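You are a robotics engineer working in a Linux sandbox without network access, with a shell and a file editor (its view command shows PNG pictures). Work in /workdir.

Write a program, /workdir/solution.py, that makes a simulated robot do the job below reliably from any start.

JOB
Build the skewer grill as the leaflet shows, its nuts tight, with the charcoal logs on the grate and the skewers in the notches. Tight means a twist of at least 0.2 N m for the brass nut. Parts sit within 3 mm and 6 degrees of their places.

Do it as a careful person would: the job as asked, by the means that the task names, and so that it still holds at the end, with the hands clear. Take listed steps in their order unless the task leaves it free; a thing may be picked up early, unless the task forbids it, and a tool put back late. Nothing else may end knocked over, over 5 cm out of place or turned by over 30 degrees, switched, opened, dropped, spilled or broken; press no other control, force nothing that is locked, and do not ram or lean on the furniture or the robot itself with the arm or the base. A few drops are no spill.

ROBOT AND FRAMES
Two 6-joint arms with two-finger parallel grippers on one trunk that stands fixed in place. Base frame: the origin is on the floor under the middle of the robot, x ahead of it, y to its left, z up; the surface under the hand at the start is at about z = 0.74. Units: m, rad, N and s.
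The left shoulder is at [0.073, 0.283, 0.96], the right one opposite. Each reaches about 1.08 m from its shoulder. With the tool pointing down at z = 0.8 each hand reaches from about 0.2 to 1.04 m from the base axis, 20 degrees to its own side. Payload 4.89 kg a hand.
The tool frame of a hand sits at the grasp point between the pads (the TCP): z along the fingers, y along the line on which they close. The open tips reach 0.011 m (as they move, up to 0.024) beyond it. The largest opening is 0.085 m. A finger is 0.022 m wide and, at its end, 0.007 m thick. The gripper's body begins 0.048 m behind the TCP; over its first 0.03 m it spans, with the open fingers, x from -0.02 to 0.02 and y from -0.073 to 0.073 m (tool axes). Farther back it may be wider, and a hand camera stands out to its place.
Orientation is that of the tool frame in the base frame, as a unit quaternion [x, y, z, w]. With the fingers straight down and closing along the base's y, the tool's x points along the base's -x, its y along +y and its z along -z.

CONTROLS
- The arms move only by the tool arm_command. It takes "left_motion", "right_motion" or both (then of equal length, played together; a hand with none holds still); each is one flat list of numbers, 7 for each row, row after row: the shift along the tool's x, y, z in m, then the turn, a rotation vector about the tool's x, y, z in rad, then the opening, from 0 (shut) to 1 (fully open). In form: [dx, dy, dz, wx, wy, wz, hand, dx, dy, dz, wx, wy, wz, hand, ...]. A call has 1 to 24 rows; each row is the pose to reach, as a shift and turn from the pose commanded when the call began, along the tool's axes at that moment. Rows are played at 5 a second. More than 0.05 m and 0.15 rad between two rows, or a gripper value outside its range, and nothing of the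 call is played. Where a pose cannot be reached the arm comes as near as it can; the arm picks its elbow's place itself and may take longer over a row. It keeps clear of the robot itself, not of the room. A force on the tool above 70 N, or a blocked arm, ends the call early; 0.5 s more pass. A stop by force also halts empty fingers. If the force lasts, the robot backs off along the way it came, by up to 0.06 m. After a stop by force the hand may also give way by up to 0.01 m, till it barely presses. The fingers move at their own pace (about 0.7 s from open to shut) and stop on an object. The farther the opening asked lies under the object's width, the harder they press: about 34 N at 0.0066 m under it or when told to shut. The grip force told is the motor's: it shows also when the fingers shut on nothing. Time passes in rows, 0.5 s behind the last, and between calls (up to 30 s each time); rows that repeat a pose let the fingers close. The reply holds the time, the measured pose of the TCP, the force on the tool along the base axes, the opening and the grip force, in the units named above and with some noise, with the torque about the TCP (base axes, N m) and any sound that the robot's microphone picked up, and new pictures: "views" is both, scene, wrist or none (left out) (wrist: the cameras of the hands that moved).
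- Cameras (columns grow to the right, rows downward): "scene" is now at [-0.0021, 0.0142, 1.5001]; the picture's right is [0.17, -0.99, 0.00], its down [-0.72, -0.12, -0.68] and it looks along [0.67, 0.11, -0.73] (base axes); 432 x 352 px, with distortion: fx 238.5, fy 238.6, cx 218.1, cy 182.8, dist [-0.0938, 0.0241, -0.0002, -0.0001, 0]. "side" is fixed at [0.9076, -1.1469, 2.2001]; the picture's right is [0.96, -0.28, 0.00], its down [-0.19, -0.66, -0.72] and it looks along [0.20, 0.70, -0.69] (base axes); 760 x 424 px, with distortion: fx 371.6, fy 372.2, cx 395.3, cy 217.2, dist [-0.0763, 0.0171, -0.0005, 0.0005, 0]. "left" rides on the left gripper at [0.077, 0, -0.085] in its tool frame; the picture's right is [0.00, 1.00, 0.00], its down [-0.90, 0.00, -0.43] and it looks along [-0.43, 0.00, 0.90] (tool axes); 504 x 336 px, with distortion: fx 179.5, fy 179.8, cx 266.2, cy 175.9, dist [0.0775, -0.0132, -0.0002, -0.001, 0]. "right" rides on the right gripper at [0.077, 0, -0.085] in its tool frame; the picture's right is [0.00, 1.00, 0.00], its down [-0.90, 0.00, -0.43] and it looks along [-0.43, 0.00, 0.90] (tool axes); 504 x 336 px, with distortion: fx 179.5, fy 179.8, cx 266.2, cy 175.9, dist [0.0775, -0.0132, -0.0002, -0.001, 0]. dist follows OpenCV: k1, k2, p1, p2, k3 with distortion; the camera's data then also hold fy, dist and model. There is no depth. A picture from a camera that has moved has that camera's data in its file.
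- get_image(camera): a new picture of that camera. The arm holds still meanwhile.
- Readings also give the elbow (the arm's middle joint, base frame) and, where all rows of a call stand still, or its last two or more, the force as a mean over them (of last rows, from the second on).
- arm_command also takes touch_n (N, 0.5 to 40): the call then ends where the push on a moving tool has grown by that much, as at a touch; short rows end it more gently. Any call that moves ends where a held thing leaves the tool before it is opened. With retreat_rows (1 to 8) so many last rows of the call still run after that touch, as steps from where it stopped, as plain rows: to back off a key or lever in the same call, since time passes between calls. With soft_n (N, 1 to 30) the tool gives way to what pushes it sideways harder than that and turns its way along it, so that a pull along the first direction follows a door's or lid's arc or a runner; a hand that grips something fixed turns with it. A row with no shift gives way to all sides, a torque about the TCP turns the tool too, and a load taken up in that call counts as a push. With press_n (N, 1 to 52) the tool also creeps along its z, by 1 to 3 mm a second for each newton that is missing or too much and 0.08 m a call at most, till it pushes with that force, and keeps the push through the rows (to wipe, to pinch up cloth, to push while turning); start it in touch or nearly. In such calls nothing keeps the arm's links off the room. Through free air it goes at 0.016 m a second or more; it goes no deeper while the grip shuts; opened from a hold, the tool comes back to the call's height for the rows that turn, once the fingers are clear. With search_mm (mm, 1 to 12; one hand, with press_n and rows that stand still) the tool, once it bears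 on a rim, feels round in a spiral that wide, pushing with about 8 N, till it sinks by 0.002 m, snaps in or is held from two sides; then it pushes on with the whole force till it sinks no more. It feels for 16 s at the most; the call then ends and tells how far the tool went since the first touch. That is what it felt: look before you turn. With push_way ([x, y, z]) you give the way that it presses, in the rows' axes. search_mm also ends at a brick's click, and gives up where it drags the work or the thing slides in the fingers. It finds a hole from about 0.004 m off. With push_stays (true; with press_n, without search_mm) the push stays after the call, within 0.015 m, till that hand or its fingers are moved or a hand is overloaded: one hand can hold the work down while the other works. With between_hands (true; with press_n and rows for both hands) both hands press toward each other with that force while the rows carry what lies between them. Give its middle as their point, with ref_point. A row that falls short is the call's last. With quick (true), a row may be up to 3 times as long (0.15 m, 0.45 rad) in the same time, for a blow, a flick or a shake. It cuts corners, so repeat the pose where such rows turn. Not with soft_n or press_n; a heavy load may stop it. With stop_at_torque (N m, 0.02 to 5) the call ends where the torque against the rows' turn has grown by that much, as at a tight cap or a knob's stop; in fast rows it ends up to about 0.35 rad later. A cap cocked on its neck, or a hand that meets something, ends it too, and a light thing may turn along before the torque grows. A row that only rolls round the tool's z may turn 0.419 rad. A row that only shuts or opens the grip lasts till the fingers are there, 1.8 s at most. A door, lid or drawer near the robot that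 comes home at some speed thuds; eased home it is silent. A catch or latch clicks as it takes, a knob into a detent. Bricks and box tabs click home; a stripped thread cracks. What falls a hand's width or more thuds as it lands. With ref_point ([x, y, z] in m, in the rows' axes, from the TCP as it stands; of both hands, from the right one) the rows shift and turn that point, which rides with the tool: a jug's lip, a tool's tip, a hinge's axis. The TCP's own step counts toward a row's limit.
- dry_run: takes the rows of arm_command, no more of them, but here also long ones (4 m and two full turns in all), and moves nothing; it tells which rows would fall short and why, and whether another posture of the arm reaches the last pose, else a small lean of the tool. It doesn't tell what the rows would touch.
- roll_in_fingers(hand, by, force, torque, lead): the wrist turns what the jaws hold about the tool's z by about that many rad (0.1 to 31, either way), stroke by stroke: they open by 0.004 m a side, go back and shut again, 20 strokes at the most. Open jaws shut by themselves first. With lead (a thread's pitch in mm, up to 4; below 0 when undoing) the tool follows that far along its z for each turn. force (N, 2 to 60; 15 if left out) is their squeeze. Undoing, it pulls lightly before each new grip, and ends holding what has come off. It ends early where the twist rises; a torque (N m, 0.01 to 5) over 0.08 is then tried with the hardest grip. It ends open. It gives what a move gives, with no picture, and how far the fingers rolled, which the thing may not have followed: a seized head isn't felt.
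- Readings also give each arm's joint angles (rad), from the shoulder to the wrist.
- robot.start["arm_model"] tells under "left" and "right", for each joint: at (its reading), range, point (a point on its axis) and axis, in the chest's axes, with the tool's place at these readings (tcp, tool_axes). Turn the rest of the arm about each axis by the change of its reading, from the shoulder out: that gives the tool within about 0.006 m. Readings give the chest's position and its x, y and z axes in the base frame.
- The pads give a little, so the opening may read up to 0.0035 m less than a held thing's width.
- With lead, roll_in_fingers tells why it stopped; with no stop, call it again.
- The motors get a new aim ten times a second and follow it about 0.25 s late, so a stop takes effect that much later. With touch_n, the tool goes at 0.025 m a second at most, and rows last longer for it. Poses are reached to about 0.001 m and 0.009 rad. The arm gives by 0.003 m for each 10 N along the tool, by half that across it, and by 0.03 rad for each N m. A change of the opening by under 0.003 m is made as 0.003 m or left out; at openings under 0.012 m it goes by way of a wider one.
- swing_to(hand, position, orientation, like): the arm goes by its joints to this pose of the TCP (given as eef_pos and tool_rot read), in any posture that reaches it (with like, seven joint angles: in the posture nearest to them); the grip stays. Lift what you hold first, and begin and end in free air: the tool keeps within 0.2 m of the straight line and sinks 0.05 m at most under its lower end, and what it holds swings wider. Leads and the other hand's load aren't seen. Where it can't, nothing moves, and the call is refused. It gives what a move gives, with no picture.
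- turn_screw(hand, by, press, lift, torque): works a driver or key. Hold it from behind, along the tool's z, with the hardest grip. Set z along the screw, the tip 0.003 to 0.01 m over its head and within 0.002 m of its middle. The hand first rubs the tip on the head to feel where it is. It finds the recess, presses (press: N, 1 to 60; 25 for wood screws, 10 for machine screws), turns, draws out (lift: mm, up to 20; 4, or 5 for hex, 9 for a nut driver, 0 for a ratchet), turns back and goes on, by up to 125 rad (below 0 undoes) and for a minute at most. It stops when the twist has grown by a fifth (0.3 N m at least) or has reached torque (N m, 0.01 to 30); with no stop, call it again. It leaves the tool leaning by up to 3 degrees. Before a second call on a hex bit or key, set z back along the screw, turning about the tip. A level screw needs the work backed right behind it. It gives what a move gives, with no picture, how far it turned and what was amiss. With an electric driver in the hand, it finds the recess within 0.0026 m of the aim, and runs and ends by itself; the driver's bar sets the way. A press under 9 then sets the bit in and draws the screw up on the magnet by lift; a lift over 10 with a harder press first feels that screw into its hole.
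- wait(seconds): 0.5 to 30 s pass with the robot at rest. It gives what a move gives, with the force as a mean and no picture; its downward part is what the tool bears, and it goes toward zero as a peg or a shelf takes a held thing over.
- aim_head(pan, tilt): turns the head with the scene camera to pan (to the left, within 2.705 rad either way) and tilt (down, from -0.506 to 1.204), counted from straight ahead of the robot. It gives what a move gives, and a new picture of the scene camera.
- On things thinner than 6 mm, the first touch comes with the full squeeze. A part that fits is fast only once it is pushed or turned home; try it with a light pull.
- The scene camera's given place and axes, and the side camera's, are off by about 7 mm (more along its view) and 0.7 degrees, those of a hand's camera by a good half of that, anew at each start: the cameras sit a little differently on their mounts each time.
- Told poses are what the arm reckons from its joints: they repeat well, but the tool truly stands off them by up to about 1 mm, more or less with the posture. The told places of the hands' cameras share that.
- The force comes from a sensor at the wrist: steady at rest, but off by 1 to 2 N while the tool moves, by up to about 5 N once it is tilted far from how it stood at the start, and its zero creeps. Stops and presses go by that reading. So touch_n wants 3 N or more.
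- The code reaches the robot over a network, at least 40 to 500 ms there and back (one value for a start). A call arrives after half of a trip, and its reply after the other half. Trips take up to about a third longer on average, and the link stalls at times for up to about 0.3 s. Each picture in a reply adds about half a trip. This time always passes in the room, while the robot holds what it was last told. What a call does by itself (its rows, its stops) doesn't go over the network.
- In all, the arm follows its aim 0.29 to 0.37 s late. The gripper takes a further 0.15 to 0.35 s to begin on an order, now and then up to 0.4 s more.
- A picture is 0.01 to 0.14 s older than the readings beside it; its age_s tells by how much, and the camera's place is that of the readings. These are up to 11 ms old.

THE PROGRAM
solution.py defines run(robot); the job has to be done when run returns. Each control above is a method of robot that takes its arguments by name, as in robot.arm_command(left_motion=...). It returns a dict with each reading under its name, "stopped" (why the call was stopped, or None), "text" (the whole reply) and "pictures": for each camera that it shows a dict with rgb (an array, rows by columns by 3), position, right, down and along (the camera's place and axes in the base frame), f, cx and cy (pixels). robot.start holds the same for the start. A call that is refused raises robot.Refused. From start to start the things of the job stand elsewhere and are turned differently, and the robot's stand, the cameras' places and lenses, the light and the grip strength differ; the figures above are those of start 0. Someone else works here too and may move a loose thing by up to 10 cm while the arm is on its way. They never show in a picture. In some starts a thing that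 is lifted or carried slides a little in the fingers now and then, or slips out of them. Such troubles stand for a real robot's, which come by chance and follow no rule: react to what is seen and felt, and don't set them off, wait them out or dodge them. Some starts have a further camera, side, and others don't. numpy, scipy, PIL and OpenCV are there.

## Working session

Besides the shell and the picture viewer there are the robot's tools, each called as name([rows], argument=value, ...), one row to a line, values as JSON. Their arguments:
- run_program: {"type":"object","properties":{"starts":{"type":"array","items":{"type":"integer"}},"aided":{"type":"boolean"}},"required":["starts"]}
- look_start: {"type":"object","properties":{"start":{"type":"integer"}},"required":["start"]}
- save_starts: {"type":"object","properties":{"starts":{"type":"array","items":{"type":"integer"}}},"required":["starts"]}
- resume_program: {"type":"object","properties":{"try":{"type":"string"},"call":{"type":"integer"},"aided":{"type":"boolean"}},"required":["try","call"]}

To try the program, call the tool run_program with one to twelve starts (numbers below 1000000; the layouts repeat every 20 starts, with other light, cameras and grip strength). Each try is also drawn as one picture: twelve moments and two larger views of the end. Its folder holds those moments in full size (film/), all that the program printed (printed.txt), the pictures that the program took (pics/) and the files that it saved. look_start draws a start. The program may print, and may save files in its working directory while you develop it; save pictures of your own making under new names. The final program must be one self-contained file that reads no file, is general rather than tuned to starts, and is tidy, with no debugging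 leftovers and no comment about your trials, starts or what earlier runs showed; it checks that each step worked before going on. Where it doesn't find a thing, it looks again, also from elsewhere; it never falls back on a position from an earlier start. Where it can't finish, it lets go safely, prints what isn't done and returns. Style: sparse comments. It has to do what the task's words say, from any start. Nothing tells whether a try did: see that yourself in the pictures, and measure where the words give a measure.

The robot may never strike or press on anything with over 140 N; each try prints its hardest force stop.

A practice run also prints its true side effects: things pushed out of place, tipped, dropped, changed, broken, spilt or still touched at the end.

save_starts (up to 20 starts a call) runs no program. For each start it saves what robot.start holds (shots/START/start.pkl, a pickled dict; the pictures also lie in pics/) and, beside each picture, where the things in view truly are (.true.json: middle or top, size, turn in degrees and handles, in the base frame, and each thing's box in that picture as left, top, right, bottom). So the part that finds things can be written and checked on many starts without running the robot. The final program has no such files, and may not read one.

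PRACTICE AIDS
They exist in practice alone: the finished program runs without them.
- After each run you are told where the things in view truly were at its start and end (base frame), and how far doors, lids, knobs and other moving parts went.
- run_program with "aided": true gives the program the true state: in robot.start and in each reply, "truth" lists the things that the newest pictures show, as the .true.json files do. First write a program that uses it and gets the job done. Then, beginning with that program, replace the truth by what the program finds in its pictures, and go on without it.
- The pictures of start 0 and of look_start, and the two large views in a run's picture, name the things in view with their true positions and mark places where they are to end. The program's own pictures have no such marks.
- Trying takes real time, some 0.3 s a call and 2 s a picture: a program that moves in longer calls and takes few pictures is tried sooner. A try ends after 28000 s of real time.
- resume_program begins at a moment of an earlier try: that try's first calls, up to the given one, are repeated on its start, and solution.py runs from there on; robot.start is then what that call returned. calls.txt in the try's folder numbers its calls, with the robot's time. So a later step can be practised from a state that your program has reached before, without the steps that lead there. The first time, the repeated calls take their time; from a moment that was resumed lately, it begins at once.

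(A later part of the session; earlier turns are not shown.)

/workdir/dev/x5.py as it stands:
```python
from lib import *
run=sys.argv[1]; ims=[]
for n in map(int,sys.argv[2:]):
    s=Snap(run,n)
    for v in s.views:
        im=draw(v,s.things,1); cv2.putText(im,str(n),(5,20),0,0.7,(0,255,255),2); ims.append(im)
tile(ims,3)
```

```bash
cd /workdir && cat src/10_shapes.py
```

```text
"""Builds the skewer grill: grate, logs, bricks, rails, nuts and skewers, in the leaflet's order."""
import collections
import functools
import itertools

import cv2
import numpy as np
from scipy.linalg import block_diag
from scipy.spatial import ConvexHull
from scipy.spatial.transform import Rotation

MM = 0.001
TABLE = 0.74
QUARTER = np.pi / 2
X, Y, Z = np.eye(3)
DIRECTIONS = Rotation.random(300, random_state=0).apply(Z)


def pose(xyz=(0, 0, 0), yaw=0.0, pitch=0.0, roll=0.0):
    T = np.eye(4)
    T[:3, :3] = Rotation.from_euler('ZYX', [yaw, pitch, roll]).as_matrix()
    T[:3, 3] = xyz
    return T


def inv(T):
    out = np.eye(4)
    out[:3, :3] = T[:3, :3].T
    out[:3, 3] = -T[:3, 3] @ T[:3, :3]
    return out


def apply(T, points):
    return np.asarray(points) @ T[:3, :3].T + T[:3, 3]


def twist(x):
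    T = np.eye(4)
    T[:3, :3] = Rotation.from_rotvec(x[3:]).as_matrix()
    T[:3, 3] = x[:3]
    return T


def untwist(T):
    return np.r_[T[:3, 3], Rotation.from_matrix(T[:3, :3]).as_rotvec()]


def raised(T, dz):
    return pose((0, 0, dz)) @ T


def yaw_of(T):
    return np.arctan2(T[1, 0], T[0, 0])


def wrap(angle, period=2 * np.pi):
    return (angle + period / 2) % period - period / 2


def unit(v):
    return v / (np.linalg.norm(v, axis=-1, keepdims=True) + 1e-12)


def angle_between(a, b):
    return np.arccos(np.clip(a @ b, -1, 1))


def turning(a, b):
    """The shortest turn from one direction to another, as a rotation vector."""
    return unit(np.cross(a, b)) * angle_between(a, b) if a @ b > -0.9999 else np.pi * unit(np.cross(a, (0, 1, 0.01)))


def turn_about(point, rotvec):
    return pose(point) @ twist(np.r_[0, 0, 0, rotvec]) @ pose(-point)


def axes(origin, y, z):
    T = pose(origin)
    T[:3, :3] = np.transpose([np.cross(y, z), y, z])
    return T


# ---------------------------------------------------------------- shapes, in mm

def box(x, y, z):
    return np.array(list(itertools.product(x, y, z)), float)


def prism(radius, ends, sides=16, axis=2, phase=0.0):
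    a = phase + np.arange(sides) * 2 * np.pi / sides
    points = np.array([(radius * np.cos(t), radius * np.sin(t), e) for t in a for e in ends])
    return np.roll(points, axis + 1, axis=1)


def mirrored(solids, x=(1, -1), y=(1, -1)):
    return [s * (a, b, 1) for s in solids for a in x for b in y]


class Shape:
    """A union of convex solids, with points along the edges that a camera can see. A hole is a pose and a radius."""

    def __init__(self, solids, holes=(), step=2.5, useful=lambda points, tangents: True):
        self.solids = [s * MM for s in solids]
        self.hulls = hulls = [ConvexHull(s) for s in self.solids]
        faces = [np.unique(h.equations.round(7), axis=0) for h in hulls]
        most = max(map(len, faces))
        self.planes = np.array([f[np.arange(most) % len(f)] for f in faces])
        self.corners = np.vstack(self.solids)
        self.low, self.high = self.corners.min(0), self.corners.max(0)
        self.middle = (self.low + self.high) / 2
        self.radius = np.linalg.norm(self.corners - self.middle, axis=1).max()
        edges = np.array([e for h in hulls for e in self.edges_of(h, step * MM)])
        p, n1, n2 = edges[:, 0], edges[:, 2], edges[:, 3]
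        cos = (n1 * n2).sum(1, keepdims=True)
        for way in (unit(n1 + n2), unit(n1 - n2 * cos) - 0.1 * n2, unit(n2 - n1 * cos) - 0.1 * n1):
            edges[self.depth(p + 0.2 * MM * way) > 0, 1] = 0
        spokes = [(T @ pose(yaw=t), radius) for T, radius in holes for t in np.arange(16) * np.pi / 8]
        rims = [[apply(T, (radius, 0, 0)) * MM, T[:3, 1], T[:3, 2], T[:3, 2]] for T, radius in spokes]
        smooth, hole = np.r_[cos[:, 0] > 0.8, np.zeros(len(rims), bool)], np.arange(len(edges) + len(rims)) >= len(edges)
        edges = np.concatenate([edges, np.reshape(rims, (-1, 4, 3))])
        keep = edges[:, 1].any(1) & useful(edges[:, 0] / MM, edges[:, 1])
        self.points, self.tangents, self.n1, self.n2 = edges[keep].transpose(1, 0, 2)
        self.smooth, self.hole = smooth[keep], hole[keep]
        self.area, volume = sum(h.area for h in hulls), np.array([h.volume for h in hulls])
        random = np.random.default_rng(0)
        self.inner = np.array([random.dirichlet(np.full(len(self.solids[k]), 1.5 / len(self.solids[k]))) @ self.solids[k] * 0.9
                               + self.solids[k].mean(0) * 0.1 for k in random.choice(len(hulls), 150, p=volume / volume.sum())])

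    @staticmethod
    def edges_of(hull, step):
        for i, corners in enumerate(hull.simplices):
            for k, j in enumerate(hull.neighbors[i]):
                n1, n2 = hull.equations[i, :3], hull.equations[j, :3]
                if j > i and n1 @ n2 < 0.9999:
                    a, b = hull.points[np.delete(corners, k)]
                    count = max(1, round(np.linalg.norm(b - a) / step))
                    for t in (np.arange(count) + 0.5) / count:
                        yield a + (b - a) * t, unit(b - a), n1, n2

    def skin(self):
        """Points spread evenly over the surface, their normals, and which of them can be seen from each of the DIRECTIONS."""
        triangles = np.concatenate([h.points[h.simplices] for h in self.hulls])
        normals = np.concatenate([h.equations[:, :3] for h in self.hulls])
        areas = np.cumsum(np.linalg.norm(np.cross(*(triangles[:, 1:] - triangles[:, :1]).transpose(1, 0, 2)), axis=1))
        chosen = np.searchsorted(areas, (np.arange(2400) + 0.5) / 2400 * areas[-1])
        points = np.einsum('nk,nkj->nj', np.random.default_rng(0).dirichlet((1, 1, 1), 2400), triangles[chosen])
        outside = self.depth(points + 0.2 * MM * normals[chosen]) < 0
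        points, normals = points[outside], normals[chosen][outside]
        bare = [~self.hides(way * 0.5, points + 0.2 * MM * normals) | (normals @ way < 0.1) for way in DIRECTIONS]
        return points.astype(np.float32), normals.astype(np.float32), np.array(bare)

    def depth(self, points):
        """How far each point lies inside; below zero for points outside."""
        return -(self.planes[..., :3] @ points.T + self.planes[..., 3:]).max(1).min(0)

    def lowest(self, T):
        return apply(T, self.corners)[:, 2].min()

    def hides(self, eye, points, margin=0.0):
        planes = self.planes.astype(np.float32)
        rays = (points - eye).astype(np.float32)
        slope = planes[..., :3] @ rays.T
        t = (margin - planes[..., :3] @ eye - planes[..., 3]).astype(np.float32)[..., None] / np.where(slope == 0, 1e-9, slope)
        enter = np.where(slope < 0, t, 0).max(1)
        leave = np.where(slope >= 0, t, 1).min(1)
        return (enter < np.minimum(leave, 1) - 1e-4).any(0)


BOARD, FLOOR, KERB, POST, STUD = 8.0, 29.0, 37.0, 89.0, 106.0
STUD_U, STUD_V = 135.2, 58.0
NOTCHES = (-69, -23, 23, 69)
FOOD, TAPER = 40, 88


def frame_shape():
    u0, u1, v0, v1, up = 122.8, 147.5, 45.6, 70.4, (FLOOR, POST)
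    corner = [box((u0, u1), (v0, v1), up), prism(3, (POST, STUD)) + (STUD_U, STUD_V, 0),
              box((u0 - 8, u0), (v0, v0 + 2), up), box((u0 - 8, u0), (v1 - 2, v1), up),
              box((u0, u0 + 2), (v0 - 8, v0), up), box((u1 - 2, u1), (v0 - 8, v0), up)]
    side = [box((-4, 4), (v0, v1), up), box((-12, 12), (v0, v0 + 2), up), box((-12, 12), (v1 - 2, v1), up),
            box((-117.5, 117.5), (31, 33.8), (FLOOR, KERB))]
    end = [box((114.6, 117.5), (-31, 31), (FLOOR, KERB))]
    plate = box((-u1, u1), (-v1, v1), (FLOOR - 4, FLOOR))
    return Shape([plate] + mirrored(corner) + mirrored(side, x=(1,)) + mirrored(end, y=(1,)), step=3)


def grate_shape():
    bars = [box((u - 2.85, u + 2.85), (-24, 24), (10, 18)) for u in np.linspace(-109.65, 109.65, 17)]
    return Shape(mirrored([box((-112.5, 112.5), (24, 29), (0, 18))], x=(1,)) + bars, step=4)


def brick_shape(length):
    corner = np.array([(length / 2 - 1.5 + 1.5 * np.cos(t), 7.5 + 1.5 * np.sin(t), z) for t in np.linspace(0, QUARTER, 4) for z in (0, 60)])
    return Shape([np.vstack(mirrored([corner]))])


def rail_shape():
    fin = (-2.05, 2.05)
    teeth = [(-92, -86.5, -77.5, -71.5)] + [(u - 20.5, u - 14.5, u + 14.5, u + 20.5) for u in (-46, 0, 46)] + [(71.5, 77.5, 86.5, 92)]
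    solids = [np.vstack([box((a, d), fin, (12,)), box((b, c), fin, (22,))]) for a, b, c, d in teeth]
    solids += [box((-148, 148), (-11, 11), (0, 5)), box((-92, 92), fin, (5, 12))]
    return Shape(solids, holes=[(pose((s * STUD_U, 0, 5)), 3.9) for s in (1, -1)])


def skewer_shape():
    """The point lies toward +x. Of the uneven food only the edges across the stick count; fine fits go by the shaft and its blunt end."""
    def turned(*rings):
        return np.vstack([prism(radius, ends, 12, 0) for radius, ends in rings]) + (0, 0, 11)

    meat = [turned((6.5, (u - 10, u + 10)), (9.8, (u - 8.5, u + 8.5)), (11, (u - 5, u + 5))) for u in (-28.5, 0, 28.5)]
    pepper = [turned((9.8, (u - 3, u + 3)), (11, (u - 1.5, u + 1.5))) for u in (-14.25, 14.25)]
    return Shape([turned((2, (-100, TAPER)), (0.4, (100,)))] + meat + pepper,
                 useful=lambda p, t: (abs(p[:, 0]) > FOOD) | (abs(t[:, 0]) < 0.1) & (np.hypot(p[:, 1], p[:, 2] - 11) < 10))


def log_shape():
    return Shape([prism(16.1, (-30, 30), 6, 0) + (0, 0, 14)], holes=[(pose((30 * s, 0, 14), pitch=s * QUARTER), 4.9) for s in (1, -1)])


def nut_shape():
    return Shape([prism(12.5, (4, 14.2), 24), prism(6.5, (0, 4), 16)], holes=[(pose((0, 0, 14.2)), 3.3), (pose(pitch=np.pi), 3.3)])


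SHAPES = {
    'leaflet': Shape([np.vstack([box((-210, 210), (0, 1), (5,)), box((-210, 210), (152, 153), (268,))])], step=10),
    'board': Shape([box((-113, 113), (-113, 113), (0, BOARD))], step=6),
    'frame': frame_shape(),
    'grate': grate_shape(),
    'log': log_shape(),
    'long brick': brick_shape(116),
    'short brick': brick_shape(89),
    'rail': rail_shape(),
    'nut': nut_shape(),
    'skewer': skewer_shape(),
}


def fan(first, second, count, arc=2 * np.pi):
    return [first * np.cos(a) + second * np.sin(a) for a in np.arange(count) * arc / count]


# How a part can lie: which of its directions point up, how many regrips that is from upright,
# and from what tilt it settles there by itself.
BRICK_RESTS = [((Z, -Z), 0, 0), ((X, -X), 1, 0), ((Y, -Y), 2, 0)]
RESTS = {
    'grate': [((Z,), 0, 0.85), ((X, -X, Y, -Y), 1, 0), ((-Z,), 2, 0)],
    'log': [(fan(Z, Y, 6), 0, 0.3), ((X, -X), 1, 0)],
    'long brick': BRICK_RESTS,
    'short brick': BRICK_RESTS,
    'rail': [((Z,), 0, 0.9), ([s * Y * np.sin(2.06) + Z * np.cos(2.06) for s in (1, -1)], 1, 0)],
    'nut': [((Z,), 0, 0.4), (fan(X, Y, 24), 1, 0.2), ((-Z,), 2, 0)],
    'skewer': [(fan(Z, Y, 72), 0, 0.3)],
}


class Thing:
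    def __init__(self, kind, T):
        self.kind, self.shape, self.T = kind, SHAPES[kind], T

    @property
    def middle(self):
        return apply(self.T, self.shape.middle)

    @property
    def bottom(self):
        return self.shape.lowest(self.T)

    @property
    def top(self):
        return apply(self.T, self.shape.corners)[:, 2].max()

    @property
    def upright(self):
        return self.T[2, 2] > np.cos(0.04)

    def footprint(self):
        corners = apply(self.T, box(*zip(self.shape.low, self.shape.high)))
        return cv2.convexHull(corners[:, :2].astype(np.float32))[:, 0]

    def right_axes(self):
        """Of the axes that describe the same solid, takes the most upright."""
        up = max(RESTS[self.kind][0][0], key=lambda up: up @ self.T[2, :3])
        self.T = self.T @ turn_about(self.shape.middle, turning(Z, up))
```

```bash
cd /workdir && cat dev/lib.py | head -120; cat src/20_views.py | sed -n 1,75p
```

```text
import sys,glob,time
sys.path.insert(0,'/workdir/dev')
exec(''.join(open(f).read() for f in sorted(glob.glob('/workdir/src/[0-9]*.py'))))
from data import *
def tool_of(rep,side):
    T=pose(rep[side+'_eef_pos']); T[:3,:3]=Rotation.from_quat(rep[side+'_tool_rot']).as_matrix(); return T
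def views_of(L,tags,cams):
    out=[]
    for tag,rep in L:
        if tag in tags:
            for s in ('left','right'):
                if s in rep.get('pictures',{}):
                    v=View(cams[s],rep['pictures'][s],tool_of(rep,s),rep[s+'_opening']); v.side=s; v.tag=tag; out.append(v)
    return out
def true_things(L):
    out=[]
    for t in truth(L):
        k=KIND[t['name']]; c=t['centre']; y=np.radians(t['yaw'])
        if k in('log','skewer'): y+=np.pi/2
        out.append(Thing(k,pose((c[0],c[1],TABLE+(0.019 if k=='skewer' else 0)),y)))
    return out
def draw(v,things,k=3,crop=None,mask=False,gamma=0.7,meas=False):
    im=((v.rgb[:,:,::-1]/255.)**gamma*255).astype(np.uint8)
    if mask: im[v.free==0]//=2
    im=cv2.resize(im,None,fx=k,fy=k,interpolation=cv2.INTER_CUBIC)
    g=gradient_of(v)
    for t in things:
        e=Edges(t,v,g,things)
        if not len(e.points): continue
        uv=v.project(apply(t.T,e.points))
        for p,r in zip(uv,e.rim):
            x,y=((p+0.5)*k-0.5).round().astype(int)
            if 0<=y<im.shape[0] and 0<=x<im.shape[1]: im[y:y+1+(k>3),x:x+1+(k>3)]=(0,0,255) if r else (0,255,0)
    if crop is not None: im=im[int(crop[1]*k):int(crop[3]*k),int(crop[0]*k):int(crop[2]*k)]
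    return im
def tile(ims,cols,out='a.png'):
    H=max(i.shape[0] for i in ims);W=max(i.shape[1] for i in ims)
    ims=[cv2.copyMakeBorder(i,0,H-i.shape[0]+2,0,W-i.shape[1]+2,0) for i in ims]
    while len(ims)%cols: ims.append(np.zeros_like(ims[0]))
    cv2.imwrite('/workdir/view/'+out,np.vstack([np.hstack(ims[i:i+cols]) for i in range(0,len(ims),cols)]))
np.set_printoptions(precision=2,suppress=True,linewidth=170)
def unpack(s):
    c=Camera(); c.error=s[2]; return View(c,s[1],s[3],s[4]),Thing(*s[5]),[Thing(*t[:2]) for t in s[6]]
import replay as RP, pickle, os
def cams_of(run,ncal=23):
    f=f'/workdir/dev/cache_{run}.pkl'
    if not os.path.exists(f):
        G,job=RP.replay(run,ncal,'/workdir/solution.py')
        pickle.dump(({a.side:(a.camera.mount,a.camera.error,a.camera.blue) for a in job.arms},[(t.kind,t.T) for t in job.scene()]),open(f,'wb'))
    d,sc=pickle.load(open(f,'rb')); cams={}
    for s,(m,e,b) in d.items(): cams[s]=Camera(m); cams[s].error=e; cams[s].blue=b
    return cams,[Thing(*t[:2]) for t in sc]
def view_at(run,n,cams,_c={}):
    if run not in _c: _c[run]=RP.load(run)[1]
    r=RP.filled(_c[run][n-1][2]); s=[s for s in('left','right') if s in r['pictures']][0]
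    v=View(cams[s],r['pictures'][s],tool_of(r,s),r[s+'_opening']); v.reply=r; return v
LOG=[]
def note(*a): LOG.append(a)
COL={'frame':(60,60,60),'leaflet':(200,200,200),'board':(230,230,230),'grate':(120,120,120),'log':(0,0,0),'long brick':(120,180,210),'short brick':(60,60,200),'rail':(160,160,160),'nut':(0,200,255),'skewer':(50,120,220)}
def plan(job,k=600,label=''):
    im=np.full((int(0.95*k),int(1.5*k),3),255,np.uint8); px=lambda p:np.stack([(0.8-p[...,1])*k,(1.25-p[...,0])*k],-1).astype(np.int32)
    cv2.fillPoly(im,[px(job.table)],(240,210,180))
    for t in job.scene():
        if t.kind=='skewer':
            for s in t.shape.solids: cv2.fillConvexPoly(im,cv2.convexHull(px(apply(t.T,s))),COL[t.kind])
        else: cv2.fillPoly(im,[px(t.footprint())],COL[t.kind])
    for a in job.arms: cv2.circle(im,tuple(px(a.base[:2]).tolist()),int(0.945*k),(0,150,0))
    cv2.putText(im,label,(5,20),0,0.7,(0,0,0),2)
    return im
class Snap:
    """State at call n of a run (needs snap.py): .view .things .frame .held .placed .loose"""
    _c={}
    def __init__(s,run,n,when='before',side=None):
        old=os.path.exists(f'/workdir/runs/{run}/snaps.pkl')
        if run not in s._c: s._c[run]=(RP.load(run)[1],pickle.load(open(f'/workdir/runs/{run}/'+('snaps' if old else 'states')+'.pkl','rb')))
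        calls,snaps=s._c[run]; st=s.st=(snaps[n].get(when) or snaps[n]['before']) if old else snaps[n-1 if when=='before' or n not in snaps else n]
        r=s.reply=RP.filled(calls[n-1][2]); s.cams={}
        for k,(m,e,b) in st['cams'].items(): s.cams[k]=Camera(m); s.cams[k].error=e; s.cams[k].blue=b
        s.views=[View(s.cams[k],r['pictures'][k],tool_of(r,k),r[k+'_opening']) for k in('left','right') if k in r['pictures']]
        s.view=s.views[0] if s.views else None
        s.fixtures={k:Thing(*t[:2]) for k,t in st['fixtures'].items()}; s.frame=s.fixtures.get('frame')
        s.loose=[Thing(*t[:2]) for t in st['loose']]; s.placed={k:Thing(*t[:2]) for k,t in st['placed'].items()}
        s.held=next((Thing(*t[:2]) for t,h in st['held'].values()),None)
        for k,(t,h) in st['held'].items(): s.held.T=tool_of(r,k)@h; s.hold=h
        s.things=[*s.fixtures.values(),*s.loose,*s.placed.values()]+[s.held]*(s.held is not None)
def raw(v,k=2,crop=None,gamma=0.7): return draw(v,[],k,crop,gamma=gamma)
def job_at(run,n,when='before'):
    """A Job in the state of call n, with the active arm reading that call's reply (no robot behind it)."""
    s=Snap(run,n,when)
    class R: pass
    R.start=RP.filled(RP.load(run)[0]) if run not in job_at.st else job_at.st[run]; job_at.st[run]=R.start
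    j=Job(R); j.fixtures,j.loose,j.placed,j.table=s.fixtures,s.loose,s.placed,s.st['table']; j.frame_began=s.st.get('frame_began',s.frame.T[:3,3])
    for a in j.arms:
        a.camera=s.cams[a.side]; a.read(s.reply)
        if a.side in s.st['held']: a.held,a.hold=s.held,s.hold
        if a.side==s.st['active']: j.active=a
    return j
job_at.st={}
def views_at(run,ns,cams):
    out=[]
    for n in ns:
        for v in Snap(run,n).views: v.camera=next(c for c in cams if np.allclose(c.mount,v.camera.mount,atol=1e-9)) if not isinstance(cams,dict) else v.camera; out.append(v)
    return out
def show_log():
    for a in LOG: print(' '.join('%.3g' % x if isinstance(x, (float, np.floating)) else ' '.join('%.1f' % y for y in x).join('[]') if isinstance(x, np.ndarray) and x.ndim == 1 else str(x) for x in a)[:230])
    LOG.clear()


# ---------------------------------------------------------------- the gripper, in its tool frame

STROKE = 0.0852


def tip_reach(opening):
    return 0.011 + np.sqrt(0.0575 ** 2 - (opening / 2 - 0.0057) ** 2) - 0.044


def finger_solids(opening):
    h, tip = opening / 2 / MM, tip_reach(opening) / MM
    pad = box((-11, 11), (h, h + 7), (tip - 38, tip))
    back = np.vstack([box((-11, 11), (h + 2, h + 7.5), (tip - 4,)), box((-13.5, 13.5), (h + 2, h + 12.5), (tip - 12, tip - 44))])
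    link = np.vstack([box((-20, 20), (h + 4, h + 14), (tip - 38,)), box((-20, 20), (h - 2, h + 33), (tip - 50,)),
                      box((-20, 20), (5, 73), (-90,)), box((-14, 14), (64 + h / 5,), (-70,))])
    return mirrored([pad, back, link], x=(1,))


PALM = [box((-30, 30), (-38, 38), (-95, -56)), prism(39, (-200, -90), 12)]
HOUSINGS = [box((63, 99), (-21, 21), (-124, -80)), box((-60, -30), (-25, 25), (-130, -78))]


# ---------------------------------------------------------------- pictures

class Camera:
    """A hand camera: its told place on the tool, and how it truly sits against that."""

    def __init__(self, mount):
        self.mount, self.error = mount, np.eye(4)
        self.blue = None


class View:
    def __init__(self, camera, picture, tool, opening):
        self.camera, self.tool, self.opening = camera, tool, opening
        self.told = tool @ camera.mount
        self.rgb = np.asarray(picture['rgb'], np.uint8)
        self.focal = np.array([picture['f'], picture.get('fy', picture['f'])])
        self.centre = np.array([picture['cx'], picture['cy']])
        self.dist = np.asarray(picture.get('dist', np.zeros(5)), float)
        self.size = np.array(self.rgb.shape[1::-1])
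        self.free = np.zeros(self.rgb.shape[:2], np.uint8)
        self.free[3:-3, 3:-3] = 1
        for solid in finger_solids(opening) + PALM[:1]:
            outline = self.outline(apply(tool, solid * MM))
            cv2.fillConvexPoly(self.free, outline, 0)
            cv2.polylines(self.free, [outline], True, 0, 7)

    @property
    def T(self):
        return self.told @ self.camera.error

    def project(self, points):
        c = apply(inv(self.T), points)
        xy = c[..., :2] / np.maximum(c[..., 2:], 1e-3)
        x, y, r2 = xy[..., 0], xy[..., 1], (xy ** 2).sum(-1)
        k1, k2, p1, p2, k3 = self.dist
        r2 = np.minimum(r2, 3.5)
        gain = 1 + r2 * (k1 + r2 * (k2 + r2 * k3))
        near = r2 < 3.5
        bent = np.stack([x * gain + near * (2 * p1 * x * y + p2 * (r2 + 2 * x * x)),
                         y * gain + near * (2 * p2 * x * y + p1 * (r2 + 2 * y * y))], -1)
        return np.clip(bent * self.focal + self.centre, -5000, 5000)

    def outline(self, corners):
        steps = np.linspace(0, 1, 5)[:, None, None, None]
        points = (corners[:, None] * steps + corners[None] * (1 - steps)).reshape(-1, 3)
        points = points[apply(inv(self.T), points)[:, 2] > 0.004]
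        if len(points) < 3:
            return np.full((1, 1, 2), -100, np.int32)
        return cv2.convexHull(self.project(points).round().astype(np.int32))

    def shows(self, pixels):
```

```bash
cd /workdir && sed -n 275,300p runs/027_start242/notes.txt; echo ------; sed -n 20,45p runs/027_start245/notes.txt; echo -----; sed -n 128,165p runs/027_start252/notes.txt; echo ----; sed -n 245,345p runs/027_start244/notes.txt | cut -c1-200
```

```text
263   screw the twist at the wrist rose to the torque asked for 37.9 860 [0.5 -0.4 -0.7] 36.1
265 choose nut [597.2 -75.3] (-135.2, 58.0) 5.82 right lean 0 gcost 0 open 55 roll 0.05
268   part [0.2 -0.1 -0.0 0.0 -0.0 -0.0] 0.854
269   part [0.0 0.0 0.0 0.0 0.0 0.0] None
271   part [0.0 0.0 0.0 0.0 0.0 0.0] None
272   shut 24.7 [-0.1 0.5 -0.5] [0.6 -0.2 0.3 5.5 3.2 0.1]
272   gripped [0.0 0.0 0.0 0.0 0.0 0.0]
273   held [-0.0 0.0 0.0 0.0 0.0 0.0] 0.233 F [-0.1 0.4 -1.8] open 24.7
273 TROUBLE the nut does not sit in the fingers as it should [599.3 -74.9 797.0]
275   laid [0.4 0.0 -0.5 1.8 4.2 -2.8]
280   frame [0.1 0.4 -0.1 -0.0 -0.0 0.4] 0.881
280     hunt nut [540.5 -11.2 747.1] up [0.0 -0.0 100.0] yaw 55.7 1.8 0.965 0.667
280     hunt nut [540.5 -11.2 747.1] up [0.0 -0.0 100.0] yaw 58.7 1.8 0.965 0.666
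280     hunt nut [540.5 -11.2 747.1] up [0.0 -0.0 100.0] yaw 58.4 1.8 0.965 0.666
280     stays nut [-0.0 0.0 0.0 -0.0 -0.0 -0.0] 0.965
283   frame [-0.4 0.3 0.5 0.0 0.0 -2.3] 0.844
283     stays nut [0.1 0.2 0.0 0.0 -0.0 -0.0] 0.951
286   frame [0.2 0.0 -0.1 -0.0 -0.0 1.2] 0.828
286     stays nut [-0.2 0.6 0.0 0.0 0.0 0.0] 0.887
286   sits log (0, 0) [0.1 -0.1 0.0 -0.2 -0.0 8.6] 0.882
286   sits log (-70.5, 0) [0.3 0.1 0.0 -0.0 0.2 4.5] 0.922
286   sits log (70.5, 0) [-0.0 -0.1 -0.0 -0.1 -0.2 2.5] 0.89
286 choose nut [539.8 -10.8] (-135.2, 58.0) 0.0254 right lean 0 gcost 0 open 55 roll 0
287   part [0.3 -1.0 -0.0 -0.0 -0.0 0.0] 0.854
288   part [0.9 -0.0 0.0 -0.0 -0.0 0.0] 0.938
290   part [-0.0 -0.3 0.0 -0.0 -0.0 0.0] 0.958
------
26     point 0.343 0.668 12 12
26 choose grate [622.6 -125.0] (0, 0) 3.15 right lean 0 gcost 2.8 open 78 roll 0
27   part [-0.9 -0.7 -0.0 -0.0 -0.0 1.3] 0.885
28   part [0.1 -0.4 0.0 0.0 0.0 -2.3] 0.89
30   part [-0.1 0.2 0.0 0.0 -0.0 1.0] 0.8
31   shut 58 [0.6 0.2 0.7] [0.8 -0.3 -0.2 0.1 2.0 -4.6]
31   gripped [0.1 -0.1 0.2 0.0 0.6 -3.9]
32   held [0.2 -0.0 0.0 -0.0 0.2 0.3] 0.753 F [0.3 0.5 -4.6] open 58
33   held [0.9 -0.0 -3.7 0.3 -89.1 1.2] 0.828 F [0.7 0.2 -3.4] open 58
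33 TROUBLE the grate does not sit in the fingers as it should [711.2 55.2 885.6]
36   laid [-0.2 -0.3 0.5 -1.8 5.0 -0.6]
41     stays board [1.7 0.4 0.0 -0.0 0.0 -0.0] 0.648
41     hunt grate [840.1 -220.2 749.0] up [0.0 0.0 100.0] yaw -60.1 1.75 0.948 0.635
41     hunt grate [840.1 -220.2 749.0] up [0.0 0.0 100.0] yaw -60.1 1.75 0.948 0.635
41     hunt grate [840.1 -220.2 749.0] up [0.0 0.0 100.0] yaw -60.1 1.75 0.948 0.635
41     stays skewer [-1.9 -0.1 0.0 -0.0 0.0 -2.8] 0.842
41     stays skewer [-2.1 0.2 0.0 -0.0 -0.0 -3.5] 0.847
41     stays grate [-0.0 0.0 0.0 0.0 -0.0 0.0] 0.948
44   frame [-0.2 -0.4 -0.2 -0.0 0.0 -1.1] 0.881
44     stays rail [0.1 -0.5 -0.0 -0.0 0.0 -0.8] 0.767
44     stays long brick [-0.2 -0.4 -0.0 -0.0 0.0 1.2] 0.955
44     stays nut [0.4 -0.3 -0.0 0.0 -0.0 -0.0] 0.885
44 choose grate [840.1 -220.2] (0, 0) 3.01 right lean 0 gcost 2.8 open 85.2 roll 0
46   part [-0.4 0.4 -0.0 0.0 -0.0 1.3] 0.876
47   part [-0.7 -0.4 0.0 0.0 -0.0 0.0] 0.876
49   part [-0.1 -0.2 0.0 0.0 -0.0 -0.1] 0.831
-----
133   shut 18 [-0.5 0.1 0.4] [0.6 0.1 -0.2 2.8 -3.5 -0.6]
133   gripped [-0.1 0.3 -0.0 -0.0 0.0 -2.7]
134   held [0.0 0.0 -0.0 -0.0 0.0 -0.1] 1 F [-0.2 0.6 -2.1] open 18
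136   held [-0.0 -0.1 -0.0 -0.1 0.0 2.5] 0.976 F [-0.4 0.6 -1.3] open 18
136   frame [0.0 -0.3 -0.1 0.0 -0.0 0.3] 0.874
137   held [0.0 -0.0 -0.0 -0.0 0.0 0.4] 1 F [-0.3 0.7 -1.4] open 18
137   frame [-0.2 0.0 0.2 0.0 -0.0 2.2] 0.791
139   off [0.5 -0.2 63.4 -2.2 -5.1 1.3] (0, 0, 0)
140   in row 15 (left hand): TOUCH [-0.2 0.5 -0.3 5.5 4.2 1.3] [-0.1 0.7 0.1]
145   frame [0.4 0.3 -0.6 -0.0 -0.0 -2.5] 0.826
145     stays rail [0.4 -0.1 -0.0 -0.0 0.0 -0.3] 0.792
145     stays rail [0.4 0.2 -0.0 -0.0 0.0 1.5] 0.878
145     stays nut [-0.1 -0.0 0.0 -0.0 0.0 -0.0] 0.924
145   sits log (-70.5, 0) [0.2 -0.4 0.0 0.1 0.1 -1.7] 0.928
145   sits log (0, 0) [-0.1 -0.5 0.0 0.1 -0.1 -2.1] 0.914
145   sits log (70.5, 0) [-0.9 -2.2 0.0 -0.0 -0.1 -2.7] 0.948
145 UNPLACED log (70.5, 0, 47.0, 0)
145   sits long brick (63.4, 58.0) [-0.1 0.6 -0.3 -0.2 0.5 4.4] 0.985
145   sits long brick (-63.4, 58.0) [-0.5 0.1 -0.1 -0.2 -0.3 6.7] 0.911
145   sits long brick (-63.4, -58.0) [0.1 0.7 -0.1 -0.0 -0.3 1.5] 0.997
145   sits long brick (63.4, -58.0) [-0.3 0.4 -0.2 -0.2 -0.4 -10.3] 0.969
145     hunt log [638.5 158.3 800.9] up [-0.0 0.0 100.0] yaw -101 1.37 0.946 0.253
145     hunt log [638.5 158.3 800.9] up [-0.0 0.0 100.0] yaw -101 1.37 0.946 0.253
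145     hunt log [638.5 158.3 800.9] up [0.0 -0.0 100.0] yaw 78.6 1.37 0.946 0.253
145 choose log [638.5 158.3] (70.5, 0) 0.67 left lean 0 gcost 0 open 52 roll 0
147   part [0.6 -0.2 0.0 0.0 -0.0 4.2] 0.984
148   part [-0.4 -0.1 0.0 -0.0 -0.0 -5.4] 0.985
150   part [0.4 0.2 0.0 -0.0 -0.0 2.7] 0.973
151   shut 32.4 [-0.4 0.4 0.5] [0.0 0.0 -0.2 2.3 -5.9 5.5]
151   gripped [0.0 0.2 0.0 -0.0 -0.1 -7.3]
152   held [-0.0 0.0 0.0 0.0 -0.0 0.2] 0.967 F [-0.4 0.5 -1.2] open 32
153   held [-0.0 -0.0 0.0 -0.0 -0.0 0.6] 0.983 F [-0.1 0.5 -0.3] open 32
153   frame [-0.2 -0.1 0.4 0.0 0.0 -0.0] 0.838
154   held [0.0 0.0 0.0 -0.0 -0.0 -0.1] 0.892 F [-0.1 0.3 -0.1] open 32
154   frame [-0.2 -0.4 -0.3 -0.0 -0.0 1.8] 0.811
158   off [0.4 0.6 4.4 0.2 2.9 -6.3] (0, 0, 0)
159   in row 2 (left hand): TOUCH [0.5 -0.1 0.5 -0.2 -7.1 3.7] [0.1 0.2 0.7]
164   frame [0.4 0.7 -0.0 0.0 0.0 -0.2] 0.841
----
230   part [-0.6 -0.3 0.0 -0.0 0.0 0.0] 0.896
231   part [0.1 -0.1 0.0 -0.0 0.0 0.0] 0.958
233   part [-0.0 -0.3 0.0 -0.0 0.0 -0.0] 1
234   shut 24.7 [1.5 -0.4 0.5] [0.6 0.3 -0.2 -2.0 0.1 2.3]
234   gripped [0.2 -0.2 0.0 -0.0 -0.0 0.0]
235   held [0.0 -0.0 0.0 -0.0 -0.0 0.0] 0.929 F [1.3 -0.3 -0.6] open 24.7
236 TEXT heard: thud / row 12 (left hand): the held thing left the tool; the commanded pose is now the measured one
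236 TROUBLE the nut has slipped out of the fingers [603.2 70.5 897.9]
239   frame [-2.3 0.7 -0.3 0.0 -0.0 -2.1] 0.791
239     hunt nut [493.6 129.8 747.1] up [-0.0 0.0 100.0] yaw 24.9 1.8 0.896 0.735
239     hunt nut [493.6 129.8 747.1] up [-0.0 0.0 100.0] yaw 25.9 1.8 0.896 0.735
239     hunt nut [493.6 129.8 747.1] up [-0.0 0.0 100.0] yaw 32.2 1.8 0.896 0.735
239     stays nut [-0.2 -0.0 0.0 -0.0 -0.0 0.0] 0.943
239     stays nut [-0.0 0.0 -0.0 0.0 0.0 0.0] 0.896
242     hunt nut [493.7 129.5 747.1] up [0.0 0.0 100.0] yaw -75.9 1.86 1 0.691
242     hunt nut [493.7 129.5 747.1] up [0.0 0.0 100.0] yaw -75.5 1.86 1 0.691
242     hunt nut [493.7 129.5 747.1] up [-0.0 -0.0 100.0] yaw -67.6 1.86 1 0.691
242     stays nut [-0.0 0.0 -0.0 0.0 -0.0 0.0] 1
245   frame [0.1 -0.2 -0.1 -0.0 0.0 0.0] 0.786
245     stays nut [-1.6 -1.2 0.0 0.0 0.0 0.0] 0.914
245   sits log (0, 0) [1.1 -0.4 -0.0 -0.0 0.1 5.4] 0.932
245   sits log (-70.5, 0) [-0.9 -0.3 -0.1 0.0 0.1 2.2] 0.888
245   sits log (70.5, 0) [0.3 0.5 -0.1 -0.0 -0.1 2.0] 0.933
245 choose nut [688.0 201.2] (135.2, 58.0) 0.0185 left lean 0 gcost 0 open 55 roll 0
246   part [-0.2 -0.3 0.0 -0.0 0.0 0.0] 0.917
247   part [0.6 -0.4 0.0 -0.0 -0.0 0.0] 0.875
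249   part [0.1 0.1 0.0 -0.0 0.0 0.0] 0.938
250   shut 24.7 [0.9 0.2 1.3] [0.5 -0.6 0.1 -4.3 -3.6 -3.8]
250   gripped [0.3 0.1 0.0 -0.0 -0.0 0.1]
251   held [0.0 -0.0 0.0 -0.0 -0.0 0.0] 0.929 F [1.0 0.3 -0.3] open 24.7
252   held [0.1 -0.0 0.0 -0.0 -0.0 0.0] 0.893 F [0.8 -0.3 1.1] open 24.7
252   frame [-0.2 -0.6 0.1 -0.0 -0.0 1.1] 0.854
253   held [0.0 0.0 -0.0 -0.0 -0.0 0.0] 0.893 F [1.0 -0.3 0.6] open 24.7
253   frame [-0.4 0.2 0.0 0.0 0.0 -1.1] 0.845
256   off [0.5 -0.2 14.9 -2.8 0.5 0.0] (0, 0, 0)
257   in row 5 (left hand): TOUCH [0.4 -0.0 5.7 -4.2 -1.9 0.0] [1.3 -0.3 1.0]
258   screw None 18.2 865 [0.9 0.1 0.6] 37.2
259   screw None 33.9 862 [1.0 0.4 1.0] 37.2
260   screw the twist at the wrist rose to the torque asked for 37.8 861 [1.3 0.2 0.4] 36
262 choose nut [493.7 129.5] (-135.2, 58.0) 0.184 left lean 0 gcost 0 open 55 roll 0
263   part [-0.4 -0.8 -0.0 -0.0 0.0 0.0] 0.958
264   part [0.3 1.2 -0.0 0.0 -0.0 0.0] 0.583
264 TROUBLE the nut lies the other way up [492.0 129.3 793.1]
268     stays nut [0.2 0.4 0.0 0.0 0.0 -0.0] 0.79
268 shift nut [493.6 129.4 747.1] up [0.0 0.0 -100.0] to [503.3 -11.9 755.1] [94.4 26.5 -19.8] 13.6 0.132 left w 25 55 tool [6.2 41.8 -90.6]
270   part [-0.7 -0.1 0.0 0.0 0.0 -0.0] 0.867
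271   part [-1.1 -0.8 -0.0 0.0 -0.0 0.0] 0.917
273   part [-0.2 0.2 -0.0 -0.0 -0.0 -0.0] 0.925
274   shut 24.5 [1.4 -0.1 1.4] [-0.1 -0.5 0.5 -2.6 -6.5 7.0]
274   gripped [-0.7 0.2 -0.0 0.0 -0.0 -1.6]
275   held [-0.0 0.0 0.0 0.0 -0.0 -0.1] 0.946 F [1.3 0.1 0.0] open 24.5
278   laid [-2.1 -0.7 0.9 0.4 0.6 4.8]
283   frame [0.6 0.8 0.2 0.0 -0.0 2.4] 0.88
283     hunt nut [508.1 -12.3 752.5] up [-86.6 -50.0 0.0] yaw -73.3 1.31 0.859 0.284
283     hunt nut [508.1 -12.3 752.5] up [-50.0 -86.6 0.0] yaw -73.4 1.31 0.858 0.284
283     hunt nut [508.1 -12.3 752.5] up [-50.0 -86.6 0.0] yaw -73.3 1.31 0.858 0.284
283     stays nut [0.3 -0.3 0.0 -0.0 -0.0 -0.0] 0.931
283     stays nut [0.0 -0.0 0.0 0.0 0.0 -0.0] 0.859
283 shift nut [508.1 -12.3 752.5] up [-86.6 -50.0 0.0] to [517.1 -10.0 752.5] [-86.6 -50.0 0.0] 8 0.132 left w 14.2 44.2 tool [0.0 0.0 -100.0]
284   part [0.3 -0.5 0.1 12.8 7.4 0.0] 0.953
285   part [-0.4 0.7 0.6 -4.1 -2.3 0.0] 0.932
287   part [0.3 -0.5 -0.0 -4.8 -2.8 -0.0] 0.905
288   shut 14.9 [1.5 0.6 1.1] [0.0 0.2 0.4 2.4 -6.8 5.5]
288   gripped [0.1 -0.1 0.6 -0.3 -0.1 -0.0]
289   held [-0.0 0.0 0.0 -0.1 -0.0 0.0] 1 F [1.0 -0.5 -0.5] open 14.9
292   laid [-0.2 0.4 0.2 2.1 1.2 4.0]
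297   frame [0.1 -0.1 -0.2 0.0 -0.0 1.0] 0.895
297     hunt nut [509.7 -8.5 752.5] up [100.0 -0.0 -0.0] yaw 179 1.28 0.86 0.254
297     hunt nut [509.7 -8.5 752.5] up [100.0 -0.0 -0.0] yaw 179 1.28 0.86 0.254
297     hunt nut [509.7 -8.5 752.5] up [100.0 -0.0 -0.0] yaw 179 1.28 0.86 0.254
297     stays nut [0.1 -0.1 0.0 -0.0 -0.0 -0.0] 0.917
297     stays nut [0.0 -0.0 -0.0 -0.3 -0.0 0.0] 0.86
297 shift nut [509.7 -8.5 752.5] up [100.0 -0.0 -0.0] to [510.0 -11.6 741.5] [22.3 -0.0 97.5] 3.08 0.168 left w 25 55 tool [60.2 -0.3 -79.9]
299   part [-0.0 0.8 -0.6 26.2 -0.0 -0.0] 0.582
300   part [-0.0 0.3 -1.2 5.5 0.0 -0.0] 0.537
302   part [0.0 -0.1 -0.4 1.5 -0.0 -0.0] 0.928
303   shut 24.5 [0.9 1.2 0.5] [0.1 -0.2 -0.1 2.2 -1.5 3.9]
303   gripped [-0.0 -0.6 1.2 -1.8 0.0 0.0]
304 TEXT row 9 (left hand): the held thing left the tool; the commanded pose is now the measured one
304 TROUBLE the nut has slipped out of the fingers [496.0 -8.1 798.0]
308   frame [0.1 -0.4 -0.1 -0.0 -0.0 -0.6] 0.869
308     hunt nut [527.5 -2.2 747.1] up [0.0 0.0 100.0] yaw -133 1.84 0.938 0.728
308     hunt nut [527.5 -2.2 747.1] up [0.0 -0.0 100.0] yaw 11.5 1.83 0.938 0.725
308     hunt nut [527.5 -2.2 747.1] up [0.0 0.0 100.0] yaw -108 1.83 0.938 0.725
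308     stays nut [0.3 0.1 -0.0 0.0 0.0 0.0] 0.938
308     stays nut [0.0 -0.0 -0.0 0.0 -0.0 0.0] 0.931
308 choose nut [527.5 -2.2] (-135.2, 58.0) 0.175 left lean 0 gcost 0 open 55 roll 0
309   part [-0.0 0.5 -0.0 0.0 0.0 0.0] 0.854
310   part [-0.4 -0.0 0.0 0.0 0.0 0.0] 0.917
312   part [0.1 -0.1 0.0 0.0 -0.0 -0.0] 0.958
313   shut 24.7 [0.9 0.6 0.7] [0.5 -0.4 0.1 -0.2 -2.0 0.5]
313   gripped [-0.2 0.3 -0.0 0.0 0.0 0.0]
314   held [0.0 0.0 0.0 0.0 0.0 -0.0] 0.893 F [1.0 0.1 -0.6] open 24.7
315   held [0.1 0.0 -0.0 0.0 0.0 -0.0] 0.929 F [1.1 0.3 0.3] open 24.7
315   frame [-0.1 -0.2 0.2 -0.0 0.0 -2.4] 0.881
316   held [0.0 0.0 0.0 0.0 0.0 -0.0] 0.857 F [1.0 0.6 0.9] open 24.7
316   frame [0.3 0.2 0.1 0.0 0.0 1.2] 0.908
319   off [-0.2 -0.3 15.3 -6.0 -2.3 0.0] (0, 0, 0)
320   in row 5 (left hand): TOUCH [0.3 0.6 5.6 1.0 -6.7 -0.0] [1.8 0.2 0.9]
321   screw None 18.5 865 [1.0 -0.1 0.4] 37.2
322   screw None 34.2 862 [0.5 0.4 1.1] 37.2
```

```bash
cd /workdir/dev && export OMP_NUM_THREADS=1 OPENBLAS_NUM_THREADS=1 && python3 x5.py 027_start242 268 269 271 272 273 290 && sed -n 75,214p ../src/20_views.py
```

```text
    def shows(self, pixels):
        at = np.clip(pixels.round().astype(int), 0, self.size - 1)
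        return self.free[at[..., 1], at[..., 0]] > 0


@functools.lru_cache(12)
def gradient_of(view):
    image = cv2.GaussianBlur(np.sqrt(view.rgb.astype(np.float32) + 25), (0, 0), 0.6)
    return [cv2.Sobel(image, -1, *d, ksize=3, scale=1 / 8) for d in ((1, 0), (0, 1))]


def camera_pose(picture):
    u, _, v = np.linalg.svd(np.array([picture['right'], picture['down'], picture['along']], float).T)
    T = pose(picture['position'])
    T[:3, :3] = u @ v
    return T


def sample(image, pixels, how=cv2.INTER_LINEAR):
    pixels = pixels.astype(np.float32)
    return cv2.remap(image, pixels[..., 0], pixels[..., 1], how, borderMode=cv2.BORDER_REPLICATE)


def hidden_from(eye, points, things, own=None):
    hidden, rays = np.zeros(len(points), bool), points - eye
    for thing in things:
        to = thing.middle - eye
        along = np.clip(rays @ to / (rays ** 2).sum(1), 0, 1)
        close = ~hidden & (np.linalg.norm(rays * along[:, None] - to, axis=1) < thing.shape.radius + 0.004)
        if close.any():
            back = inv(thing.T)
            hidden[close] = thing.shape.hides(apply(back, eye), apply(back, points[close]), -0.1 * MM if thing is own else 0.3 * MM)
    return hidden


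def unhidden(view, points, things, own=None):
    seen = view.shows(view.project(points))
    seen[seen] = ~hidden_from(view.T[:3, 3], points[seen], things, own)
    return seen


# ---------------------------------------------------------------- fitting shapes to the edges in pictures

def leeway(x=0.01, y=0.01, z=0.01, roll=1e-5, pitch=1e-5, yaw=1e-5, about=np.eye(4)):
    """How far a fit may shift a thing (mm) and turn it, by axes given in its own: an information matrix."""
    S = block_diag(about[:3, :3], about[:3, :3]) * (x * MM, y * MM, z * MM, roll, pitch, yaw)
    S[:3, 3:] = np.cross(about[:3, 3], S[3:, 3:].T).T
    return np.linalg.inv(S @ S.T)


def level_leeway(thing, z=0.01):
    round_ = thing.kind == 'nut' and abs(thing.T[2, 2]) > 0.9
    return leeway(50, 50, z, yaw=1e-5 if round_ else 1, about=inv(thing.T) @ pose(thing.middle))


ON_TABLE = leeway(50, 50, yaw=1)
ON_MOUNT = leeway(6, 6, 8, 0.01, 0.01, 0.01)

# How far from the model's edges the picture is searched, round by round: pixels.
FINE, ROUGH, WIDE = (3, 3, 2, 2, 1.5, 1, 1, 1), (5, 4, 3, 2, 2, 1.5, 1, 1), (8, 6, 5, 4, 3, 3, 2, 2, 1.5, 1, 1, 1)


class Edges:
    """The edge points of one thing that one view should show."""

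    def __init__(self, thing, view, gradient, others):
        self.thing, self.view, self.gradient = thing, view, gradient
        shape = thing.shape
        toward = apply(inv(thing.T), view.T[:3, 3]) - shape.points
        f1, f2 = (shape.n1 * toward).sum(1) > 0, (shape.n2 * toward).sum(1) > 0
        index = np.flatnonzero((f1 != f2) | (f1 & f2 & ~shape.smooth))
        index = index[unhidden(view, apply(thing.T, shape.points[index]), others, thing)]
        self.points, self.tangents, self.rim = shape.points[index], shape.tangents[index], ((f1 != f2) | shape.hole)[index]

    def measure(self, reach):
        T = self.thing.T
        return nearest_edges(self.view, self.gradient, apply(T, self.points), self.tangents @ T[:3, :3].T, reach)


def nearest_edges(view, gradient, points, tangents, reach):
    """Per point: its place, pixels per metre of shift, pixels to the edge found, and a weight."""
    at = view.project(points)
    J = (view.project(points[:, None] + np.eye(3) * 1e-5) - at[:, None]) / 1e-5
    tangent = np.einsum('nij,ni->nj', J, tangents)
    normal = unit(tangent)[:, ::-1] * (1, -1)
    steps = np.arange(-2 * reach - 1, 2 * reach + 1.1, 0.5)
    pixels = at[:, None] + normal[:, None] * steps[:, None]
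    strength = across(gradient, pixels, normal[:, None])
    a, b, c = strength[:, :-2], strength[:, 1:-1], strength[:, 2:]
    score = (b >= a) * (b > c) * np.sqrt(b) * np.exp(-0.5 * (steps[1:-1] / reach) ** 2) * view.shows(pixels[:, 1:-1])
    best = np.arange(len(at)), score.argmax(1)
    a, b, c = a[best], b[best], c[best]
    offset = steps[1:-1][best[1]] + 0.25 * (a - c) / np.minimum(a - 2 * b + c, -1e-6)
    weight = (score[best] > 0) * b ** 2 / (b ** 2 + 0.6 ** 2) * np.minimum(np.linalg.norm(tangent, axis=1) * 0.0025, 1.5)
    return points, np.einsum('nij,nj->ni', J, normal), offset * (weight > 0), weight


def across(gradient, pixels, normal):
    gx, gy = (sample(g, pixels, cv2.INTER_CUBIC) for g in gradient)
    return np.linalg.norm(gx * normal[..., :1] + gy * normal[..., 1:], axis=-1)


def fit(things, views, others=(), slack=ON_TABLE, reaches=FINE, cameras=(), riders=()):
    """Moves the things, and the cameras named, till their edges lie on those of the pictures. Riders go with the first thing."""
    movers = [*things, *cameras]
    began = [t.T for t in things]
    seats = {rider: inv(things[0].T) @ rider.T for rider in riders}
    prior = block_diag(*[slack] * len(things), *[ON_MOUNT] * len(cameras))
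    scene = [*things] + [t for t in others if t not in things]
    gradients = [gradient_of(v) for v in views]
    for turn, reach in enumerate(reaches):
        if turn % 4 == 0:
            sets = [Edges(t, v, g, scene) for t in (*things, *riders) for v, g in zip(views, gradients)]
            sets = [e for e in sets if len(e.points) > 3]
        rows = []
        for e in sets:
            points, g, offset, weight = e.measure(reach)
            weight = weight * np.where(e.rim, 1, 0.5) * np.where(points[:, 2] < TABLE + 0.002, 0.3, 1)
            if e.thing.kind == 'skewer' and reaches[0] <= FINE[0]:
                weight = weight * (abs(e.points[:, 0]) > FOOD * MM) * (e.points[:, 0] < TAPER * MM)
            mover = things[0] if e.thing in seats else e.thing
            blocks = [(mover, mover.T, 1)] + [(e.view.camera, e.view.T, -1)] * (e.view.camera in cameras)
            J = np.hstack([s * np.hstack([g @ T[:3, :3], np.cross(points - T[:3, 3], g) @ T[:3, :3]]) for _, T, s in blocks])
            rows.append((np.concatenate([6 * movers.index(m) + np.arange(6) for m, _, _ in blocks]), J, offset, weight))
        drift = np.concatenate([untwist(inv(T) @ t.T) for t, T in zip(things, began)] + [untwist(c.error) for c in cameras])
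        step = np.zeros(len(prior))
        for _ in range(4):
            H, b = prior.copy(), -prior @ drift
            for index, J, offset, weight in rows:
                w = weight / (1 + ((offset - J @ step[index]) / (0.4 * reach)) ** 2)
                H[np.ix_(index, index)] += (J.T * w) @ J
                b[index] += (J.T * w) @ offset
            step = np.linalg.solve(H, b)
        for mover, x in zip(movers, step.reshape(-1, 6)):
            if mover in things:
                mover.T = mover.T @ twist(x)
            else:
                mover.error = mover.error @ twist(x)
        for rider, seat in seats.items():
            rider.T = things[0].T @ seat
```

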